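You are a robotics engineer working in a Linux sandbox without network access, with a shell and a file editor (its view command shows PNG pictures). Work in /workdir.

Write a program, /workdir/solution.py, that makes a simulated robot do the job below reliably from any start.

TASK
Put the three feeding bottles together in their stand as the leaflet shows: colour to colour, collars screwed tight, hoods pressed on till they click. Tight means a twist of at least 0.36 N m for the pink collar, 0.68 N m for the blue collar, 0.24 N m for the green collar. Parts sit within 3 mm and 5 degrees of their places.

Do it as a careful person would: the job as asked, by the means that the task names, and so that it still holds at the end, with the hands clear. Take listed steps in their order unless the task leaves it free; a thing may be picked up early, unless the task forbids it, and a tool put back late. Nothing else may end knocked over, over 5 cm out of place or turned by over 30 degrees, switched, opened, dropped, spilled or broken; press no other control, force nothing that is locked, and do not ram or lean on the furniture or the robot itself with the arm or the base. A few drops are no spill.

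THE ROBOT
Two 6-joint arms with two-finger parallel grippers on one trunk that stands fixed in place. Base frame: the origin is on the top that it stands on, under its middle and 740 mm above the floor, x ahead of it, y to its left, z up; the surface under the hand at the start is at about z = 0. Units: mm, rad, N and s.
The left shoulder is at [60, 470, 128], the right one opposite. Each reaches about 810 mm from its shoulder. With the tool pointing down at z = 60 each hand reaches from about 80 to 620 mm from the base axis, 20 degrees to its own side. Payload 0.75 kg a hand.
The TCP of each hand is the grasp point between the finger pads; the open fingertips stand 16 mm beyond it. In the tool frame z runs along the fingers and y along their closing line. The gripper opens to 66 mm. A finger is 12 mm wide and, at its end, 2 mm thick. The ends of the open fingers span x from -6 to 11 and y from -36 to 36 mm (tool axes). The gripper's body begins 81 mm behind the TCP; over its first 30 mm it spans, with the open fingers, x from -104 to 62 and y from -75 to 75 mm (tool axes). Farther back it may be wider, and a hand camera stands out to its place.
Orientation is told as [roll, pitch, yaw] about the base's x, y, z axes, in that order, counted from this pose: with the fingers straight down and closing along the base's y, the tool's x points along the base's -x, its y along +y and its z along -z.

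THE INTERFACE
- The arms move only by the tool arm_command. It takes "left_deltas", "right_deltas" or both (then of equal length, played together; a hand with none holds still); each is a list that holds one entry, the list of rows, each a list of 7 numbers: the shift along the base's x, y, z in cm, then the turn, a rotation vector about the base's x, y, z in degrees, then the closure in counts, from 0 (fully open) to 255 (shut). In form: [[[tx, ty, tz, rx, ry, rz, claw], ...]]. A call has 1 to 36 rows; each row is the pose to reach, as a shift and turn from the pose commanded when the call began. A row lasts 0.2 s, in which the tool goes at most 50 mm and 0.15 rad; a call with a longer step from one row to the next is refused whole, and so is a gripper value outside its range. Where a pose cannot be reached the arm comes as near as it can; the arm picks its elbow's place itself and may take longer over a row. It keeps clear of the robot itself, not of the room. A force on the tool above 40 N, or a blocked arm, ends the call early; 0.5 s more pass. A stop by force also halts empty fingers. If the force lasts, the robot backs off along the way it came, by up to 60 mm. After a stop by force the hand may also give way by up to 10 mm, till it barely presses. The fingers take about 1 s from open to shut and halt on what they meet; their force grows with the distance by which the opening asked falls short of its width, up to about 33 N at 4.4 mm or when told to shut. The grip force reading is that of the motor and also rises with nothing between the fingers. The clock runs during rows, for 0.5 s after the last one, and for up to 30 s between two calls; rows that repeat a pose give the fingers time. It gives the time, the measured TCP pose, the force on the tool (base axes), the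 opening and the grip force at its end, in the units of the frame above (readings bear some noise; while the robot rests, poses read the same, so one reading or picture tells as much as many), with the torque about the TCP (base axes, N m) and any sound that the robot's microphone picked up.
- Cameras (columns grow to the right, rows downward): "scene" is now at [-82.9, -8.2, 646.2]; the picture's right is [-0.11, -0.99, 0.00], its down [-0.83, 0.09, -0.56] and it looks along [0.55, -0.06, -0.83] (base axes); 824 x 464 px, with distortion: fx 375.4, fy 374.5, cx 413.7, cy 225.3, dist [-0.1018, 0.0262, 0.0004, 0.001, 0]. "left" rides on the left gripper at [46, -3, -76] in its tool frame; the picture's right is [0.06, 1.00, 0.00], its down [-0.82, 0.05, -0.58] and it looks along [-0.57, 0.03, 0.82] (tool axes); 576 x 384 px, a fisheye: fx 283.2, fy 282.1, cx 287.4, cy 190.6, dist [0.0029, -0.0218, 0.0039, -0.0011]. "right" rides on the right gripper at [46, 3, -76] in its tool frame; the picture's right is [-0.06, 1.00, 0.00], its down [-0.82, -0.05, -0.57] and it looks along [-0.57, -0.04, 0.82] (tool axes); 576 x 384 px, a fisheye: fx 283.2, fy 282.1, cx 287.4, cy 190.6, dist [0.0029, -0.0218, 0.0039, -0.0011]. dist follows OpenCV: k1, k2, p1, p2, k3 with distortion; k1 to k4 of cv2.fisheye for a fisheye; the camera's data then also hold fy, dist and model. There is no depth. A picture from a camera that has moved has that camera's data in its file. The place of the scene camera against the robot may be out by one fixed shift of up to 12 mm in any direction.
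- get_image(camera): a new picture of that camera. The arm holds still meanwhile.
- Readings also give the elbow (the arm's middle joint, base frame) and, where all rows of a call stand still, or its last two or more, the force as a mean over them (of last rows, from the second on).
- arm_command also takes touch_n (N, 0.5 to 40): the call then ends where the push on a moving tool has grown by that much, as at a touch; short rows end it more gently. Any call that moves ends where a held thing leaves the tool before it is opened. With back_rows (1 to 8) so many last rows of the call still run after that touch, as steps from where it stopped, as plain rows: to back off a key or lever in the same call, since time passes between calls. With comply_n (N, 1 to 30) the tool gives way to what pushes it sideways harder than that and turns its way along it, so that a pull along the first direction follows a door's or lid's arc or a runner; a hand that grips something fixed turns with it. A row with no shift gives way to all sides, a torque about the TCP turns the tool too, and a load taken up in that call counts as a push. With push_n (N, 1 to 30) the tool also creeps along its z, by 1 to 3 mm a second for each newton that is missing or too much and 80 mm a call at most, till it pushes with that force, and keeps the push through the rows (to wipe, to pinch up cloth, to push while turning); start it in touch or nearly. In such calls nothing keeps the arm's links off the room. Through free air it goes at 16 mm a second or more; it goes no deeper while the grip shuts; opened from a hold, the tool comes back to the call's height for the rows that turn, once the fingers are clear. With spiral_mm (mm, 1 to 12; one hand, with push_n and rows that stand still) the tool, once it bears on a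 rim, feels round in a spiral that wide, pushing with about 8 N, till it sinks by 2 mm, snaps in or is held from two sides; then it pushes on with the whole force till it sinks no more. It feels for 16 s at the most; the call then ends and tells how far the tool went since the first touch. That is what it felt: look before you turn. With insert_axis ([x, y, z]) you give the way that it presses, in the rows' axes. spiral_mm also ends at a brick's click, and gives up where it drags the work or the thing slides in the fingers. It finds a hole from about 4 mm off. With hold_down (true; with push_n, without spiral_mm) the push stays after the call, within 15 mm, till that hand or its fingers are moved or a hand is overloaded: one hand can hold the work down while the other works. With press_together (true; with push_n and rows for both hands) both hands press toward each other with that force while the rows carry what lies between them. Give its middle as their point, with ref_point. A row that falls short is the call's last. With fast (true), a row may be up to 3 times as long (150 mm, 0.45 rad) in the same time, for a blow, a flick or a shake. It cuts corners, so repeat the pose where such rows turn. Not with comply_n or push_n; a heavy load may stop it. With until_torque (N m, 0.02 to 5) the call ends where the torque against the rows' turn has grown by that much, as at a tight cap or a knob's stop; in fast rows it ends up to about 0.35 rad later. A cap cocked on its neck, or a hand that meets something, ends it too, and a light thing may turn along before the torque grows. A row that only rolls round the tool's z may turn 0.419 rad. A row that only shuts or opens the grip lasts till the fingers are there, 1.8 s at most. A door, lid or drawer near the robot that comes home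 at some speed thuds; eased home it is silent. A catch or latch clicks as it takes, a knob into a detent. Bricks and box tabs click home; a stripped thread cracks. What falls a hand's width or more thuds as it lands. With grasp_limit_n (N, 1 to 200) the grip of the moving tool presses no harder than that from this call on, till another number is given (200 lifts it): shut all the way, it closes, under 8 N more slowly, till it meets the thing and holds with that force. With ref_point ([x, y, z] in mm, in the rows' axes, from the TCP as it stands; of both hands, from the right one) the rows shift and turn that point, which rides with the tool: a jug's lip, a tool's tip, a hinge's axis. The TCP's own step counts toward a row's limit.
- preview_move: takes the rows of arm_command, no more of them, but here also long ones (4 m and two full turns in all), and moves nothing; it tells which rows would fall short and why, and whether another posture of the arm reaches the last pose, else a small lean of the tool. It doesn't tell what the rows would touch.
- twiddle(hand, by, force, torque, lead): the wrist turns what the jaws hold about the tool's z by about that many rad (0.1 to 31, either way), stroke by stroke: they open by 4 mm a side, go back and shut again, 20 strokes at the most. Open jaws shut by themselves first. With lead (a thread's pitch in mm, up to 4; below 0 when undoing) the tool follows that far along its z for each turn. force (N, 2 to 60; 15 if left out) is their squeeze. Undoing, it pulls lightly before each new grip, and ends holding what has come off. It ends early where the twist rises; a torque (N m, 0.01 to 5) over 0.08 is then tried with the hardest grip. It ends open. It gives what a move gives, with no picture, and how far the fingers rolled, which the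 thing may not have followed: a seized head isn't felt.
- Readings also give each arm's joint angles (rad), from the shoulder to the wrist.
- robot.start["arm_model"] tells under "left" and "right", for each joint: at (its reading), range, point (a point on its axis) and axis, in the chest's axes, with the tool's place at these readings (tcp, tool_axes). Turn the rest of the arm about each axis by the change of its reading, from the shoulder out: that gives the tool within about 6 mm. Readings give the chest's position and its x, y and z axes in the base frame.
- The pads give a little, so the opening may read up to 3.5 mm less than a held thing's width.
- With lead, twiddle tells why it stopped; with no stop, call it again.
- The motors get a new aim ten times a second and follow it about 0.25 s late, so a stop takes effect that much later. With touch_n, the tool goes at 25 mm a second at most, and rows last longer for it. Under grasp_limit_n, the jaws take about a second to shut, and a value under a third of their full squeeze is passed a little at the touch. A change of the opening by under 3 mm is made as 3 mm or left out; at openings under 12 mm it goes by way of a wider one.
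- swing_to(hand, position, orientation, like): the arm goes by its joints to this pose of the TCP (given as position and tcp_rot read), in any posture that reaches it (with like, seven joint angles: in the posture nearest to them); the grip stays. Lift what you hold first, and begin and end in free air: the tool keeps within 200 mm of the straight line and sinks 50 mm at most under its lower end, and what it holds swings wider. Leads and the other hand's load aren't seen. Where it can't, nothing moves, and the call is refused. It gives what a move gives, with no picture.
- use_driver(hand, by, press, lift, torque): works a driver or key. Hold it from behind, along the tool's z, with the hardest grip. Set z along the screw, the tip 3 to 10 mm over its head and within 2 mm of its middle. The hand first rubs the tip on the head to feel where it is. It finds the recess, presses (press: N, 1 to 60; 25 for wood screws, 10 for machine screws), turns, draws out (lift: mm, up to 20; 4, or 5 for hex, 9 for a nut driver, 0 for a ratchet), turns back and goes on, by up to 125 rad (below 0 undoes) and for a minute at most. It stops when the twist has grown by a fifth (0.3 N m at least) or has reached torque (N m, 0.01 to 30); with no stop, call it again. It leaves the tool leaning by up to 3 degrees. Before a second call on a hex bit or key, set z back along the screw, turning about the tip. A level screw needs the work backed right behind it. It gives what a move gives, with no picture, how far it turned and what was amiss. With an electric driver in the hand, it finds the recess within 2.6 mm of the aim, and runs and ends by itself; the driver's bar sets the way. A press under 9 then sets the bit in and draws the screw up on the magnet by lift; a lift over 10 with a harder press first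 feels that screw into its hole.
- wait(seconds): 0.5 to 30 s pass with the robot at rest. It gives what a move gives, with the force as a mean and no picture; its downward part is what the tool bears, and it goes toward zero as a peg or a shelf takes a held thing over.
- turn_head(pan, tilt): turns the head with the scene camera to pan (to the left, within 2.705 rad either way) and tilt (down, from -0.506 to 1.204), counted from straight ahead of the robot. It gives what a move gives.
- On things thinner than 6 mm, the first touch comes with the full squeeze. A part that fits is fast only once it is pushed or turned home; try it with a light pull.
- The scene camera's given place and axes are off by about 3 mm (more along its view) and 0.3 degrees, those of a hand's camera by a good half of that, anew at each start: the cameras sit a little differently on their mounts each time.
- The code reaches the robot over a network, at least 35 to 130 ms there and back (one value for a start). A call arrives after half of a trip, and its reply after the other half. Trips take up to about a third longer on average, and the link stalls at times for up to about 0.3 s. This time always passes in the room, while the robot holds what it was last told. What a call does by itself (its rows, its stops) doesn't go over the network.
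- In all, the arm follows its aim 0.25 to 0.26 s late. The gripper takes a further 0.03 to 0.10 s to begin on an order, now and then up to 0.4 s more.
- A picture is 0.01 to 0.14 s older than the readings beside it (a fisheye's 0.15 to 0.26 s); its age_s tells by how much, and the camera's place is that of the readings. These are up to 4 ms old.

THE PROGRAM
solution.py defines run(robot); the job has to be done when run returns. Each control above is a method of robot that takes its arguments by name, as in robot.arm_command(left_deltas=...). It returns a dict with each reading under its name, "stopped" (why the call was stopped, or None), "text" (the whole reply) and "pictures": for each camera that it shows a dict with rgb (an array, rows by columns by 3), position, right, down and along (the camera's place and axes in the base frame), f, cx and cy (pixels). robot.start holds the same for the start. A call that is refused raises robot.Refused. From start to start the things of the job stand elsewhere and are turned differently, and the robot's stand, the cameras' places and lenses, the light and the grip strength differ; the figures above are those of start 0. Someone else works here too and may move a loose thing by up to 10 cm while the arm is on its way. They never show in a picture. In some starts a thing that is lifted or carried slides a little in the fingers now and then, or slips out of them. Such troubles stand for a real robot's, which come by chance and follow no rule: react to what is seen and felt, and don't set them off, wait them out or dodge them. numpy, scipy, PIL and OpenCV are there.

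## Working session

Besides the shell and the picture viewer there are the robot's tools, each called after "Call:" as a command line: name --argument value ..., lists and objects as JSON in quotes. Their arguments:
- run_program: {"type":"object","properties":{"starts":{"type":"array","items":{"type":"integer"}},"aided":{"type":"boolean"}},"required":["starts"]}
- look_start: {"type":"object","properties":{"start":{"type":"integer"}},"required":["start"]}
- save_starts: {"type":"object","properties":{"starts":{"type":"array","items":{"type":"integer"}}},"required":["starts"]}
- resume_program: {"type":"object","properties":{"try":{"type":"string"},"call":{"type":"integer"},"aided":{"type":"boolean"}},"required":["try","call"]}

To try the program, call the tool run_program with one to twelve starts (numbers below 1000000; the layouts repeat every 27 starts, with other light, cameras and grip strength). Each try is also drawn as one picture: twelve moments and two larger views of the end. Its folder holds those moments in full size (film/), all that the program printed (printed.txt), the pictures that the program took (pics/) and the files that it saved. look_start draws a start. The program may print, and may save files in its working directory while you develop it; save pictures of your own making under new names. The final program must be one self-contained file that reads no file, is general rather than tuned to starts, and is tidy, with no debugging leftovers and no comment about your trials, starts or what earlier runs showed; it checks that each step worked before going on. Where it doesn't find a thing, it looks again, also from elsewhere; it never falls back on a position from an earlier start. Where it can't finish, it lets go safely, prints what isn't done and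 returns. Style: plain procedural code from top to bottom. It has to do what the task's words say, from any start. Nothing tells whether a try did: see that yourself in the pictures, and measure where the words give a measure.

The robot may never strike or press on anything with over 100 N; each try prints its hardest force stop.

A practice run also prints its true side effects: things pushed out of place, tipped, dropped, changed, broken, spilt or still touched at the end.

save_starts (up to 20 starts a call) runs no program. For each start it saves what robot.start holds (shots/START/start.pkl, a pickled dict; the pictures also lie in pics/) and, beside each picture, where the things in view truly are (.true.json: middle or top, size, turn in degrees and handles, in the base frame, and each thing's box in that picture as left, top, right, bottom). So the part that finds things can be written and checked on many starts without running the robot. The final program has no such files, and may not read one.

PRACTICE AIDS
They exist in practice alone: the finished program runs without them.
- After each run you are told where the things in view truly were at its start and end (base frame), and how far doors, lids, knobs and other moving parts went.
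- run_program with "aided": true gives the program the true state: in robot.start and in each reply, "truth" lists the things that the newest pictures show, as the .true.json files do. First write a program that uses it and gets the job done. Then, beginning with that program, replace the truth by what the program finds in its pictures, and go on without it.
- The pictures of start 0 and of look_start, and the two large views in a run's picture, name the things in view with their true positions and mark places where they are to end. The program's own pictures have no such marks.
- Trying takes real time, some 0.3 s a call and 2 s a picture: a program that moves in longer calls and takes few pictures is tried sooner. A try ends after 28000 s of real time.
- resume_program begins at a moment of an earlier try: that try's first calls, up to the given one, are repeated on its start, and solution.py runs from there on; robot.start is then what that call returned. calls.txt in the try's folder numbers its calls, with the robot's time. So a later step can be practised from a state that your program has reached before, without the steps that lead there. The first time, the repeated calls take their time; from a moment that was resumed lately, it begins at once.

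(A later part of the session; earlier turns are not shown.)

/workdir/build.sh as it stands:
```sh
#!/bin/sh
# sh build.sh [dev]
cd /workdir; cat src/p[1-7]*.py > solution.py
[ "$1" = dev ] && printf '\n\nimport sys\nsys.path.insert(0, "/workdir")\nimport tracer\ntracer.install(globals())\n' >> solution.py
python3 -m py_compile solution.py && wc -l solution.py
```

```bash
cd /workdir && cat src/p3*.py
```

```text
# ---------------------------------------------------------------- shapes

COLOURS = ("pink", "blue", "green")
MAT_TOP, PLATE_TOP = 8.0, 18.0

# Cross-sections: radius and height above the foot, anticlockwise.
PROFILES = {kind: np.array(points, float) for kind, points in {
    "ring": [(28, 0), (32, 0), (32.1, 22), (28, 22)],
    "bottle": [(0, 0), (26.5, 0), (26.8, 8), (25.6, 42), (27, 77), (27, 94), (20.3, 107), (20.3, 125), (0, 125)],
    "teat": [(0, 0), (14, 0), (17, 4), (17, 6), (20, 6), (20.2, 9), (14.6, 9), (14.6, 21.3), (12.2, 27),
             (7.9, 31), (5.2, 33.3), (5.6, 40), (4.7, 44), (2.4, 46), (0, 46)],
    "collar": [(22, 0), (27.3, 0), (27.5, 16), (24, 16), (23.7, 22.7), (15.7, 23), (15.7, 17), (22, 17)],
    "hood": [(0, 0), (26.8, 0), (27, 27.5), (20.2, 46), (12.5, 48.5), (0, 48.5)]}.items()}
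HEIGHT = {kind: p[:, 1].max() for kind, p in PROFILES.items()}
RADIUS = {kind: p[:, 0].max() for kind, p in PROFILES.items()}
BAND = (77.0, 94.0)     # the only coloured stretch of a bottle

THINGS = []     # each: kind, colour, foot, axis, and the ring that it is seated over, if any
ROOM = {}       # the mat, the leaflet and the cloth


def middle_of(thing):
    return thing["foot"] + thing["axis"] * HEIGHT[thing["kind"]] / 2


def name_of(thing):
    return thing["colour"] + " " + thing["kind"]


def lowest_point(kind, axis):
    """Height of the lowest point of a thing above its foot."""
    radius, height = PROFILES[kind].T
    return np.min(height * axis[2] - radius * np.hypot(axis[0], axis[1]))


def hull_points(thing):
    angles = np.arange(12) * np.pi / 6
    local = np.concatenate([np.column_stack([r * np.cos(angles), r * np.sin(angles), np.full(12, z)])
                            for r, z in PROFILES[thing["kind"]] if r > 0])
    return local @ frame_of(thing["axis"]).T + thing["foot"]


@lru_cache(None)
def section_image(kind):
    image = np.zeros((600, 160), np.uint8)
    cv2.fillPoly(image, [np.round((PROFILES[kind] + [0, 2]) * 4).astype(np.int32)], 1)
    return cv2.erode(image, np.ones((3, 3), np.uint8)).astype(bool)


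def inside(kind, points):
    radius = np.minimum(np.hypot(points[..., 0], points[..., 1]) * 4 + 0.5, 159).astype(int)
    return section_image(kind)[np.clip((points[..., 2] + 2) * 4 + 0.5, 0, 599).astype(int), radius]


@lru_cache(None)
def outline(kind, elevation_step, distance_step):
    """The outline seen from an eye in the thing's xz plane: points, outward normals, which are coloured."""
    distance, elevation = np.exp(distance_step / 12), np.radians(3 * elevation_step)
    eye = distance * np.array([np.cos(elevation), 0, np.sin(elevation)]) + UP * HEIGHT[kind] / 2
    step = np.clip(distance / 130, 1.5, 4)
    corners = PROFILES[kind]
    sides = np.roll(corners, -1, 0) - corners
    normals = unit(sides[:, ::-1] * [1, -1])
    pieces = []
    for i, (r, z) in enumerate(corners):
        angle = np.linspace(0, 2 * np.pi, int(2 * np.pi * r / step), endpoint=False)
        ring = np.column_stack([np.cos(angle), np.sin(angle), 0 * angle])
        before, after = (n[0] * (ring @ eye - r) + n[1] * (eye[2] - z) > 0 for n in normals[[i - 1, i]])
        band_edge = kind == "bottle" and z in BAND
        if band_edge:
            ring, out = ring[ring @ eye - r > 0.2 * distance], np.array([0, z - np.mean(BAND)])
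        else:
            ring, out = ring[(before != after) & (sides[i - 1] @ normals[i] > 0)], normals[i - 1] + normals[i]
        pieces.append((ring * r + z * UP, np.cross(UP, ring), ring * out[0] + out[1] * UP, band_edge))
        graze = (r * normals[i, 0] - normals[i, 1] * (eye[2] - z)) / (normals[i, 0] * eye[0] + 1e-9)
        if normals[i, 0] > 0.05 and abs(graze) < 1:
            count = max(1, int(np.linalg.norm(sides[i]) / step))
            for way in (1, -1):
                u = np.array([graze, way * np.sqrt(1 - graze ** 2), 0])
                run = np.tile(u * sides[i, 0] + sides[i, 1] * UP, (count, 1))
                points = u * r + z * UP + (np.arange(count)[:, None] + 0.5) / count * run
                pieces.append((points, run, 0 * run + u * normals[i, 0] + normals[i, 1] * UP, z == BAND[0]))
    points, runs, outs = (np.concatenate([p[k] for p in pieces]) for k in range(3))
    coloured = np.concatenate([np.full(len(p[0]), p[3] or kind != "bottle") for p in pieces])
    across = unit(np.cross(eye - points, runs))
    across *= np.sign(np.sum(across * outs, 1))[:, None]
    depths = np.concatenate([np.arange(1, 70, 1.5), -np.arange(1, 70, 1.5)])[:, None]
    hidden = inside(kind, (points + 0.3 * unit(outs))[:, None] + unit(eye - points)[:, None] * depths).any(1)
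    keep = ~hidden | (coloured & (kind == "bottle"))
    return points[keep], across[keep], coloured[keep]


# ---------------------------------------------------------------- cameras

FAR = 5000.0
MOUNT = {}      # per hand: its camera's place and axes in the tool frame, as told
GAINS = {}      # per camera: the white balance
ERRORS = np.zeros(42)
ERRORS_OF = {"left": slice(0, 18), "right": slice(18, 36), "scene": slice(36, 42)}
ARM_SPREAD = np.concatenate([np.radians([1, 1, 1, 3, 2, 4]), [3, 3, 2], [0.009] * 3, [1.5] * 3, [0.003] * 3])
ERROR_SPREAD = np.concatenate([ARM_SPREAD, ARM_SPREAD, [6] * 3, [0.006] * 3])


def told_pose(picture):
    u, _, v = np.linalg.svd(np.array([picture["right"], picture["down"], picture["along"]], float).T)
    return np.array(picture["position"], float), u @ v


def hand_camera(hand, arm, joints):
    tcp, axes = forward(arm, joints)[:2]
    return tcp + axes @ (MOUNT[hand][0] + arm["camera_shift"]), axes @ arm["camera_turn"] @ MOUNT[hand][1]


def camera_pose(view, errors):
    """Where a picture was truly taken from, given the errors of arms and cameras."""
    camera = view["camera"]
    error = errors[ERRORS_OF[camera]]
    if camera == "scene":
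        return view["told"][0] + error[:3], turn(error[3:]) @ view["told"][1]
    return hand_camera(camera, arm_model(camera, error), view["joints"])


def project(view, points):
    x, y, z = np.moveaxis((points - view["place"]) @ view["axes"], -1, 0)
    k = view["dist"]
    if view["fisheye"]:
        r = np.hypot(x, y) + 1e-9
        angle = np.arctan2(r, z)
        a = np.minimum(angle, 1.5) ** 2
        gain = angle * (1 + a * (k[0] + a * (k[1] + a * (k[2] + a * k[3])))) / r
        flat = [x * gain, y * gain]
    else:
        x, y = x / np.maximum(z, 1), y / np.maximum(z, 1)
        a = np.minimum(x * x + y * y, 4)
        gain = 1 + a * (k[0] + a * (k[1] + a * k[4]))
        flat = [x * gain + 2 * k[2] * x * y + k[3] * (a + 2 * x * x),
                y * gain + k[2] * (a + 2 * y * y) + 2 * k[3] * x * y]
    return np.stack(flat, -1) * view["focal"] + view["centre"]


def point_at(view, pixel, height):
    """Where the ray through a pixel comes down to a height; None if it doesn't."""
    aim = pixel
    for _ in range(8):
        flat = (aim - view["centre"]) / view["focal"]
        r = np.linalg.norm(flat) + 1e-9
        ray = view["axes"] @ np.append(flat, r / np.tan(r) if view["fisheye"] else 1)
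        aim = aim + pixel - project(view, view["place"] + 100 * ray)
    if ray[2] > -0.15 or view["place"][2] < height:
        return None
    return view["place"] + ray * (height - view["place"][2]) / ray[2]


def sample(image, pixels):
    flat = pixels.reshape(-1, pixels.shape[-2], 2).astype(np.float32)
    values = cv2.remap(image, flat[..., 0], flat[..., 1], cv2.INTER_LINEAR, borderMode=cv2.BORDER_REPLICATE)
    return values.reshape(pixels.shape[:-1] + image.shape[2:]).astype(np.float32)


def colour_share(view, rgb, colour):
    """How surely these values are of a colour, from 0 to 1."""
    r, g, b = np.moveaxis(rgb * GAINS[view["camera"]], -1, 0)
    top = np.maximum(np.maximum(r, g), b) + 25
    tests = {"pink": lambda: [(r - g, 0.08, 0.22), (b - g, -0.04, 0.03)],
             "green": lambda: [(g - np.maximum(r, b), 0.04, 0.2)],
             "blue": lambda: [(b - r, 0.22, 0.42), (b - g, 0.02, 0.08)],
             "latex": lambda: [(g - b, -0.02, 0.14), (r - g, -0.06, -0.01), (r - g, 0.3, 0.2)],
             "orange": lambda: [(r - g, 0.06, 0.12), (g - b, 0.12, 0.2)]}[colour]()
    lit = np.clip((top - 40) / 25, 0, 1)
    return lit * np.prod([np.clip((v / top - none) / (full - none), 0, 1) for v, none, full in tests], 0)


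def clear_depths(view):
    """For each pixel: how far the camera sees there before an arm is in the way."""
    discs = []
    for hand in HANDS:
        centres, radii = arm_balls(hand, joints_now(hand), opening_now(hand))
        if hand == view["camera"]:
            centres, radii = centres[:ON_FINGERS], radii[:ON_FINGERS]
        distances = np.linalg.norm(centres - view["place"], axis=1)
        sizes = 1.25 * view["focal"][0] * (radii + 2) / distances + 8
        discs += zip(distances - radii - 12, sizes, *np.clip(project(view, centres), -5000, 5000).T)
    depths = np.full(view["rgb"].shape[:2], FAR, np.float32)
    for depth, size, column, row in sorted(discs, reverse=True):
        cv2.circle(depths, (int(column), int(row)), int(size), float(depth), -1)
    if view["fisheye"]:
        rows, columns = np.indices(depths.shape)
        depths[np.hypot(columns - view["centre"][0], rows - view["centre"][1]) > 230] = 0
    depths[view["rgb"].max(2) >= 48] = FAR
    depths[[0, -1]], depths[:, [0, -1]] = 0, 0
    return cv2.erode(depths, np.ones((7, 7), np.uint8))


def take_view(robot, camera):
    """A new picture, with the place from which it was taken."""
    picture = robot.get_image(camera=camera)["pictures"][camera]
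    view = {"camera": camera, "rgb": cv2.GaussianBlur(np.ascontiguousarray(picture["rgb"]), (0, 0), 0.7),
            "told": told_pose(picture), "fisheye": picture["model"] == "fisheye", "dist": picture["dist"],
            "focal": np.array([picture["f"], picture["fy"]]), "centre": np.array([picture["cx"], picture["cy"]]),
            "play": 0.01, "shift": np.zeros(3)}
    if camera in HANDS:
        axes = view["told"][1] @ MOUNT[camera][1].T
        view["joints"] = joints_at(camera, view["told"][0] - axes @ MOUNT[camera][0], axes)
    view["place"], view["axes"] = camera_pose(view, ERRORS)
    view["clear_to"] = clear_depths(view)
    return view


# ---------------------------------------------------------------- fitting shapes to pictures

# Edges are sought mainly in the hue, which shading and shadows leave alone.
CONTRAST = np.array([[0.1, 1, 0.58], [0.1, -1, 0.58], [0.1, 0, -1.16]], np.float32)


def seen_outline(view, thing):
    """The part of a thing's outline that a picture can show, and how much of the whole that is."""
    frame = frame_of(thing["axis"])
    eye = (view["place"] - middle_of(thing)) @ frame
    distance = max(np.linalg.norm(eye), 45)
    frame = frame @ about(2, np.arctan2(eye[1], eye[0]))
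    points, across, coloured = outline(
        thing["kind"], round(np.degrees(np.arcsin(eye[2] / distance)) / 3), round(12 * np.log(distance)))
    points, across = points @ frame.T @ thing.get("squash", LEVEL) + thing["foot"], across @ frame.T
    pixels, beside = project(view, np.stack([points, points + 0.1 * across]))
    spots = np.clip(np.round(pixels), 0, np.array(view["clear_to"].shape[::-1]) - 1).astype(int)
    keep = view["clear_to"][spots[:, 1], spots[:, 0]] > np.linalg.norm(points - view["place"], axis=1)
    others = [t for t in THINGS if t is not thing] if keep.any() else []
    if others:
        rays, sight = unit(view["place"] - points), unit(view["place"] - middle_of(thing))
        offsets = np.array([middle_of(t) for t in others]) - middle_of(thing)
        depths = offsets @ sight
        misses = np.linalg.norm(offsets - depths[:, None] * sight, axis=1)
        for other, depth, miss in zip(others, depths, misses):
            half, alike = 20 + HEIGHT[other["kind"]] / 2, other["colour"] == thing["colour"]
            if miss < half + 20 + HEIGHT[thing["kind"]] / 2 and depth < distance and (alike or depth > -2 * half):
                steps = np.sum((middle_of(other) - points) * rays, 1)[:, None] + np.arange(-half, half, 2.5)
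                local = (points[:, None] + steps[..., None] * rays[:, None] - other["foot"]) @ frame_of(other["axis"])
                keep &= ~(inside(other["kind"], local) & ((steps > 1) | (alike and other["kind"] != "bottle"))).any(1)
    return {"points": points[keep], "across": across[keep], "coloured": coloured[keep], "pixels": pixels[keep],
            "normals": unit(beside - pixels)[keep], "scale": 10 * np.linalg.norm(beside - pixels, axis=1)[keep],
            "share": np.sum(keep & coloured) / max(coloured.sum(), 25)}


def find_edges(view, thing, line, reach):
    """For each outline point: how far outward the picture's edge lies (px), and how clear it is."""
    reach = np.clip(reach * np.median(line["scale"]), 1.8, 22)
    t = np.arange(-reach - 2.5, reach + 2.6, 0.5)
    rgb = sample(view["rgb"], line["pixels"][:, None] + t[:, None] * line["normals"][:, None])
    share = np.maximum(colour_share(view, rgb, thing["colour"]), np.clip((rgb.min(2) - 215) / 50, 0, 0.45))
    change = (rgb[:, 5:-3] - rgb[:, 3:-5]) @ CONTRAST
    change[~line["coloured"], :, 0] *= 4
    slope = np.linalg.norm(change, axis=2)
    drop = np.where(line["coloured"][:, None], np.clip(share[:, :-8] - share[:, 8:], 0, 1), 0.35)
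    t = t[4:-4]
    peak = (slope[:, 1:-1] >= slope[:, :-2]) & (slope[:, 1:-1] > slope[:, 2:])
    merit = peak * (drop * np.sqrt(np.minimum(slope, 30)) * np.exp(-0.5 * (t / reach) ** 2))[:, 1:-1]
    i, j = np.arange(len(slope)), merit.argmax(1) + 1
    a, b, c = slope[i, j - 1], slope[i, j], slope[i, j + 1]
    clarity = drop[i, j] * np.minimum(b / 6, 1) * (merit.max(1) > 0)
    offsets = t[j] + 0.25 * (a - c) / np.minimum(a - 2 * b + c, -1e-6)
    return np.where(clarity > 0.15, offsets, 0), np.where(clarity > 0.15, np.minimum(1.5 * clarity, 1), 0)


def support(things, views):
    """Which share of the things' visible outline the pictures bear out, and how many outlines' worth they show."""
    scores, weights = [0.0], [1e-9]
    for view in views:
        for thing in things:
            line = seen_outline(view, thing)
            if line["share"] > 0.12:
                offsets, clarity = find_edges(view, thing, line, 2)
                found = (clarity > 0) & (np.abs(offsets) < 0.7 + 0.7 * line["scale"])
                glass = ~line["coloured"]
                score = found[~glass].mean()
                scores.append(score * (0.7 + 0.4 * found[glass].mean()) if glass.any() else score)
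                weights.append(line["share"] * np.clip(np.median(line["scale"]), 0.3, 1))
    return np.average(scores, weights=weights), sum(weights)


def best_shift(view, things, reach):
    """The shift in the picture (px) that lays the things' outlines best on their colours, and how well."""
    steps = np.linspace(-reach, reach, 2 * min(int(reach / 1.5), 24) + 1)
    shifts = np.column_stack(combinations(steps, steps))[:, None]
    total, count = np.zeros(len(shifts)), 0
    for thing in things:
        line = seen_outline(view, thing)
        chosen = np.flatnonzero(line["coloured"])[::max(1, line["coloured"].sum() // 40)]
        if len(chosen) > 8:
            if thing["colour"] not in view:
                view[thing["colour"]] = (255 * colour_share(view, view["rgb"], thing["colour"])).astype(np.uint8)
            pixels, off = line["pixels"][chosen] + shifts, line["normals"][chosen] * (1.5 + reach / 24)
            total += (sample(view[thing["colour"]], pixels - off) - sample(view[thing["colour"]], pixels + off)).sum(1)
            count += 255 * len(chosen)
    best = np.argmax(total * np.exp(-0.15 * np.sum(shifts[:, 0] ** 2, 1) / reach ** 2))
    return shifts[best, 0], total[best] / max(count, 1)


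def move_things(things, shift, rotation=np.eye(3), pivot=np.zeros(3)):
    for thing in things:
        thing["foot"] = pivot + rotation @ (thing["foot"] - pivot) + shift
        thing["axis"] = rotation @ thing["axis"]


def slide_to_colours(view, things, reach):
    """Slides things level, by up to reach (mm), to where a picture shows their colours."""
    middle = np.mean([t["foot"] + t["axis"] * colour_height(t["kind"]) for t in things], 0)
    shift, merit = best_shift(view, things, reach * view["focal"][0] / np.linalg.norm(middle - view["place"]))
    point = point_at(view, project(view, middle) + shift, middle[2])
    if point is None:
        return 0.0
    move_things(things, point - middle)
    return merit


def colour_height(kind):
    return np.mean(BAND) if kind == "bottle" else 0.45 * HEIGHT[kind]


def camera_slopes(view):
    """How the world seems to shift and turn in a picture with each of the errors."""
    if "slopes" not in view:
        view["slopes"] = np.zeros((6, len(ERRORS)))
        place, axes = camera_pose(view, ERRORS)
        for i in range(len(ERRORS))[ERRORS_OF[view["camera"]]]:
            p, r = camera_pose(view, ERRORS + 1e-5 * (np.arange(len(ERRORS)) == i))
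            spin = (r @ axes.T)[[2, 0, 1], [1, 2, 0]]
            view["slopes"][:, i] = -np.concatenate([p - place + np.cross(place, spin), spin]) / 1e-5
    return view["slopes"]


def robust_step(rows, misses, weights, tolerance, spread, so_far):
    """A least-squares step that heeds the prior spread and discounts misses beyond the tolerance."""
    step = np.zeros(len(spread))
    for slack in (3, 1.5, 1, 1):
        weighted = rows.T * (weights / (1 + ((misses - rows @ step) / (slack * tolerance)) ** 2))
        step = np.linalg.solve(weighted @ rows + np.diag(spread ** -2.0), weighted @ misses - so_far / spread ** 2)
    return step


def correct_cameras(step, views):
    ERRORS[:] += step
    for hand in HANDS:
        ARM[hand] = arm_model(hand, ERRORS[ERRORS_OF[hand]].copy())
    for view in views:
        view["place"], view["axes"] = camera_pose(view, ERRORS)


def adjust(bodies, views, reaches, calibrate=False):
    """Fits rigid bodies to the edges in the pictures, and with them the arms' errors or else the cameras' play.

    A body is its things, the spread of its shift (mm) and turn (degrees), and the axes of that spread.
    """
    first = 6 * len(bodies)
    spread = np.concatenate([np.array(body[1]) * np.repeat([1, np.pi / 180], 3) for body in bodies]
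                            + [ERROR_SPREAD if calibrate else np.repeat([view["play"] for view in views], 3)])
    so_far = np.append(np.zeros(first), ERRORS if calibrate else [view["shift"] for view in views])
    for reach in reaches:
        terms = []
        pivots = [np.mean([t["foot"] + t["axis"] * min(colour_height(t["kind"]), 40) for t in b[0]], 0) for b in bodies]
        for i, (things, _, axes) in enumerate(bodies):
            for (k, view), thing in product(enumerate(views), things):
                line = seen_outline(view, thing)
                if line["share"] < 0.1:
                    continue
                offsets, clarity = find_edges(view, thing, line, reach)
                if clarity[line["coloured"]].mean() < 0.2:
                    continue
                push = line["across"] * line["scale"][:, None]
                rows = np.zeros((len(push), len(spread)))
                rows[:, 6 * i:6 * i + 6] = np.hstack([push @ axes, np.cross(line["points"] - pivots[i], push) @ axes])
                if calibrate:
                    rows[:, first:] = np.hstack([push, np.cross(line["points"], push)]) @ camera_slopes(view)
                else:
                    rows[:, first + 3 * k:first + 3 * k + 3] = -push
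                noise = 0.35 + 0.2 * line["scale"]
                terms.append((rows, offsets, clarity ** 2 / noise ** 2 * min(1, 20 / len(push)), noise * (0.7 + reach / 3)))
        if not terms:
            return
        step = robust_step(*map(np.concatenate, zip(*terms)), spread, so_far)
        so_far += step
        for i, (things, _, axes) in enumerate(bodies):
            move_things(things, axes @ step[6 * i:6 * i + 3], turn(axes @ step[6 * i + 3:6 * i + 6]), pivots[i])
        if calibrate:
            correct_cameras(step[first:], views)
        else:
            for view, shift in zip(views, step[first:].reshape(-1, 3)):
                view.update(place=view["place"] + shift, shift=view["shift"] + shift)
```

```bash
cd /workdir && cat src/p4*.py
```

```text
# ---------------------------------------------------------------- finding things

TABLE = np.array([[230, -660], [720, 660]])     # where things are looked for
GRID = np.stack(np.meshgrid(np.arange(-30, 720, 3.0), np.arange(-660, 660, 3.0), indexing="ij"), -1)


def top_view(view, height):
    """The picture laid out on GRID at a height."""
    return sample(view["rgb"], project(view, np.dstack([GRID, np.full(GRID.shape[:2], height)])))


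def find_rectangle(image, typical, half, seen_to):
    """Centre and axes of a bright rectangle in a top view, from its typical pixels and its sides up to some x."""
    slopes = np.dstack(np.gradient(cv2.GaussianBlur(image, (0, 0), 1)))
    slopes /= np.linalg.norm(slopes, axis=2, keepdims=True) + 0.015
    filling = cv2.blur(typical.astype(np.float32), tuple(int(h / 1.5) for h in half[::-1]), borderType=cv2.BORDER_CONSTANT)
    size = int(np.hypot(*half) / 3) + 4
    spots = np.stack(np.meshgrid(*[3.0 * np.arange(-size, size + 1)] * 2, indexing="ij"), -1)
    found = []
    for yaw in np.radians(np.arange(-18, 18.1, 1.2)):
        axes = about(2, yaw)[:2, :2].astype(np.float32)
        local, merit = spots @ axes, filling ** 2
        for k, way in product((0, 1), (-1, 1)):
            side = np.clip(1 - np.abs(way * local[..., k] - half[k]) / 4.5, 0, 1)
            side *= (np.abs(local[..., 1 - k]) < half[1 - k]) & (local[..., 0] < seen_to)
            if side.any():
                step = cv2.filter2D(slopes @ (-way * axes[:, k]), -1, side / side.sum())
                merit = merit * (0.04 + np.maximum(step, 0)) ** (half[1 - k] / half.max())
        found.append((merit.max(), yaw, np.unravel_index(merit.argmax(), merit.shape)))
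    _, yaw, spot = max(found)
    return np.append(GRID[spot], 0), about(2, yaw)


def on_mat(point):
    """How far inside the mat's edge a point lies."""
    centre, axes, half = ROOM["mat"]
    return np.min(half[:2] - np.abs((point - centre) @ axes)[..., :2], -1)


def floor_at(point):
    return MAT_TOP if on_mat(point) > 0 else 0.0


def find_room(view):
    """Finds the mat, the leaflet on its dark base and the cloth in the scene picture."""
    rgb = top_view(view, MAT_TOP) + 15
    blueness = np.log(rgb[..., 2] / rgb[..., 0])
    half = np.array([150.0, 350.0, MAT_TOP])
    matlike = 7 * blueness - np.log(rgb.mean(2))
    ROOM["mat"] = (*find_rectangle(matlike, blueness > np.percentile(blueness, 70), half[:2], 200), half)
    grey = top_view(view, 2).mean(2) + 15
    dark = (grey < 0.55 * np.median(grey)) & (np.abs(GRID[..., 1]) < 350)
    centre, axes = find_rectangle(-np.log(grey), dark, np.array([96.0, 210.0]), 70)
    ROOM["leaflet"] = (centre + axes @ [18.5, 0, 133], axes @ about(1, np.radians(-30)), np.array([4, 212, 155]))
    ROOM["easel"] = (centre + axes @ [-40, 0, 110], axes, np.array([56, 212, 110]))
    orange = colour_share(view, top_view(view, 45), "orange") > 0.5
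    count, labels, stats, _ = cv2.connectedComponentsWithStats(cv2.morphologyEx(
        orange.astype(np.uint8), cv2.MORPH_OPEN, np.ones((5, 5), np.uint8)))
    spots = [GRID[labels == i].mean(0) for i in range(1, count) if stats[i, 4] > 1000]
    ROOM["cloth"] = [[*spot, h / 2, 0, 0, 1, r, h / 2] for spot in spots for r, h in ((105, 30), (85, 75), (62, 112))]


def balance_white(views):
    """Sets each camera's gains so that the mat has the same colour in all of them."""
    centre, axes, half = ROOM["mat"]
    points = centre + (np.stack(combinations(np.linspace(-1, 1, 12), np.linspace(-1, 1, 24), [1.2]), 1) * half * 0.8) @ axes.T
    for camera in {view["camera"] for view in views}:
        values = []
        for view in (v for v in views if v["camera"] == camera):
            pixels = project(view, points)
            values.append(sample(view["rgb"], pixels)[np.all(np.abs(pixels - view["centre"]) < view["centre"], 1)])
        values = np.concatenate(values)
        values = values[(values.min(1) > 60) & (values.max(1) < 245)]
        if len(values) > 30:
            GAINS[camera] = (np.array([0.9, 1, 1.1]) / np.median(values / values[:, 1:2], 0)).astype(np.float32)


def missing():
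    """Kind and colour of all that isn't known at present."""
    wanted = [(kind, colour) for kind in ("ring", "bottle", "collar", "hood") for colour in COLOURS]
    wanted += [("teat", "latex")] * 3
    for thing in THINGS:
        wanted.remove((thing["kind"], thing["colour"]))
    return wanted


def blank_sheet(mask, view, centre, axes, half):
    """Clears the pixels that show a flat sheet, which spans the y and z of its axes."""
    steps = np.linspace(-1, 1, 9)
    pixels = project(view, centre + (np.column_stack(combinations([0], steps, steps)) * half) @ axes.T).reshape(9, 9, 2)
    for i, j in product(range(8), range(8)):
        cell = pixels[i:i + 2, j:j + 2].reshape(4, 2)
        if np.ptp(cell, axis=0).max() < 250:
            cv2.fillConvexPoly(mask, cv2.convexHull(cell.astype(np.int32)), 0)


def loose_blobs(view, colour):
    """Size (mm2) and centre pixel of each patch of a colour over the table that no known thing explains."""
    mask = ((colour_share(view, view["rgb"], colour) > 0.65) & (view["clear_to"] == FAR)).astype(np.uint8)
    blank_sheet(mask, view, *ROOM["leaflet"])
    if colour == "latex":
        blank_sheet(mask, view, np.array([TABLE[1, 0] + 130, 0, 0]), about(1, np.pi / 2), np.array([0, 900, 150]))
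    for thing in THINGS:
        if thing["colour"] == colour and (middle_of(thing) - view["place"]) @ view["axes"][:, 2] > 0:
            hull = cv2.convexHull(np.round(project(view, hull_points(thing))).astype(np.int32))
            cv2.fillConvexPoly(mask, hull, 0)
            cv2.polylines(mask, [hull], True, 0, 6)
    _, _, stats, pixels = cv2.connectedComponentsWithStats(mask)
    blobs = []
    for area, pixel in zip(stats[1:, 4], pixels[1:]):
        point = point_at(view, pixel, 45) if area > 25 else None
        if point is not None and np.all((point[:2] > TABLE[0] - 40) & (point[:2] < TABLE[1] + 70)):
            size = area * (np.linalg.norm(point - view["place"]) / view["focal"][0]) ** 2
            if 200 < size < 12000:
                blobs.append((size, pixel))
    return blobs


def postures(kind, fallen):
    """The axes with which a thing may stand or lie."""
    rise = {"bottle": 0.0, "teat": -0.2, "collar": 0.0, "hood": 0.0}.get(kind)
    if kind == "ring" or not (fallen or kind == "bottle"):
        return [UP]
    return [UP] + [-UP] * fallen + [unit(np.array([np.cos(a), np.sin(a), rise])) for a in np.arange(12) * np.pi / 6]


def views_of(thing, views, count=6):
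    """The pictures that show a thing best."""
    merit = [seen_outline(v, thing)["share"] / np.linalg.norm(middle_of(thing) - v["place"]) for v in views]
    return [views[i] for i in np.argsort(merit)[::-1][:count] if merit[i] > 0]


def free_body(thing):
    return [thing], [8, 8, 3, 1, 1, 1] if thing["kind"] == "ring" else [8, 8, 4, 10, 10, 10], LEVEL


def clashes(thing):
    """Whether a supposed thing would be where a known one is, or off the table, or is just a fold of the cloth."""
    middle = middle_of(thing)
    rest = thing["foot"][2] + lowest_point(thing["kind"], thing["axis"]) - (10 if thing["kind"] == "ring" else 0)
    on_cloth = thing["kind"] == "teat" and any(np.linalg.norm(middle[:2] - row[:2]) < row[6] + 15 for row in ROOM["cloth"])
    return (np.any(middle[:2] < TABLE[0]) or np.any(middle[:2] > TABLE[1]) or not -9 < rest < 24 or on_cloth
            or any(np.linalg.norm(middle - middle_of(t)) < 28 for t in THINGS if t is not thing))


def likelihood(thing):
    """A mild preference among rival poses: for small parts that stand, and against any that sink into the mat."""
    sunk = floor_at(middle_of(thing)) - thing["foot"][2] - lowest_point(thing["kind"], thing["axis"])
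    toppled = thing["kind"] != "bottle" and lean_of(thing["axis"]) > 30
    return 0.88 ** (int(toppled) + int(sunk > 6))


def explain_blob(view, pixel, colour, views, fallen):
    """The missing thing, in the pose, that fits a patch of colour best; with its support."""
    guesses = []
    for kind in sorted({kind for kind, c in missing() if c == colour}):
        for axis in postures(kind, fallen):
            foot_height = (PLATE_TOP if kind == "ring" else 6) - lowest_point(kind, axis)
            point = point_at(view, pixel, foot_height + axis[2] * colour_height(kind))
            if point is not None:
                guess = {"kind": kind, "colour": colour, "axis": axis, "foot": point - axis * colour_height(kind),
                         "ring": None, "unsure": fallen and kind != "ring"}
                guesses.append((slide_to_colours(view, [guess], 24), guess))
    best, top_rank = (0.0, None), 0.0
    for merit, guess in sorted(guesses, key=lambda g: -g[0])[:8 if fallen else 5]:
        near = views_of(guess, views, 5) if merit > 0.15 else []
        if not near:
            continue
        adjust([free_body(guess)], near, (7, 4, 3, 2))
        rivals = [guess]
        if guess["kind"] == "bottle" and lean_of(guess["axis"]) > 45:
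            rivals.append(dict(guess, foot=guess["foot"] + guess["axis"] * sum(BAND), axis=-guess["axis"]))
        for rival in rivals:
            score, seen = support([rival], near)
            score *= min(1, 0.55 + seen)
            if score * likelihood(rival) > top_rank and not clashes(rival):
                best, top_rank = (score, rival), score * likelihood(rival)
    return best


def search(views, fallen=False):
    """Adds to THINGS whatever of the missing things these pictures show."""
    for colour in COLOURS + ("latex",):
        tried = []
        for enough in (0.72, 0.6, 0.5):
            for view in views:
                fresh = True
                while fresh and any(c == colour for _, c in missing()):
                    fresh = False
                    for _, pixel in sorted(loose_blobs(view, colour), key=lambda b: -b[0]):
                        known = [t for t in tried if t[0] is view and np.linalg.norm(t[1] - pixel) < 3]
                        score, thing = known[0][2] if known else explain_blob(view, pixel, colour, views, fallen)
                        tried.append((view, pixel, (score, thing)))
                        if score > enough and (thing["kind"], colour) in missing() and not clashes(thing):
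                            THINGS.append(thing)
                            fresh = True
                            break


def rest_body(thing):
    """A thing as a body for fitting; one that stands flat is put straight and kept so."""
    flat = lean_of(thing["axis"]) < 4 and abs(on_mat(thing["foot"])) > 6
    if thing["kind"] == "ring" or (flat and abs(thing["foot"][2] - floor_at(thing["foot"])) < 6):
        height = PLATE_TOP if thing["kind"] == "ring" else floor_at(thing["foot"])
        thing["foot"] = np.append(middle_of(thing)[:2], height)
        thing["axis"] = UP
        return [thing], [8, 8, 0.4, 0.4, 0.4, 0.4], LEVEL
    return [thing], [8, 8, 3, 6, 6, 6], LEVEL


def aim_cameras(views):
    """A first estimate of the arms' errors, from where the hands' pictures show the things' colours."""
    for reach in (45, 14):
        rows, misses = [], []
        for view, thing in product(views, THINGS):
            point = thing["foot"] + thing["axis"] * colour_height(thing["kind"])
            if view["fisheye"] and np.linalg.norm(point - view["place"]) < 520 and seen_outline(view, thing)["share"] > 0.6:
                shift, merit = best_shift(view, [thing], reach)
                if merit > 0.3:
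                    push = (project(view, point + 0.1 * np.eye(3)) - project(view, point)).T / 0.1
                    rows.append(np.hstack([push, np.cross(point, push)]) @ camera_slopes(view))
                    misses.append(shift)
        if rows:
            correct_cameras(robust_step(np.vstack(rows), np.concatenate(misses), 1 / 60, reach / 5, ERROR_SPREAD, ERRORS), views)


def calibrate(views):
    """Finds all things, and with them the errors of the arms and cameras; views[0] is the scene's."""
    GAINS.update({camera: np.ones(3, np.float32) for camera in ERRORS_OF})
    find_room(views[0])
    balance_white(views)
    search(views[:1])
    aim_cameras(views)
    adjust([free_body(t) for t in THINGS], views, (7, 5, 3), calibrate=True)
    THINGS[:] = [t for t in THINGS if support([t], views_of(t, views))[0] > 0.6]
    search(views)
    adjust([free_body(t) for t in THINGS], views, (3, 2), calibrate=True)
    find_room(views[0])
    adjust([rest_body(t) for t in THINGS], views, (3, 2, 2), calibrate=True)
```

```bash
cd /workdir && sh build.sh && tail -5 solution.py && grep -n -E "tracer|truth|open\(|pickle" solution.py; rm -rf src_025; cp -r src src_025; cp solution.py src_025/solution_clean.txt
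```

```text
2321 solution.py
def run(robot):
    if attempt(robot, survey):
        assemble(robot)
    for undone in left_to_do():
        print("Not done:", undone)
```

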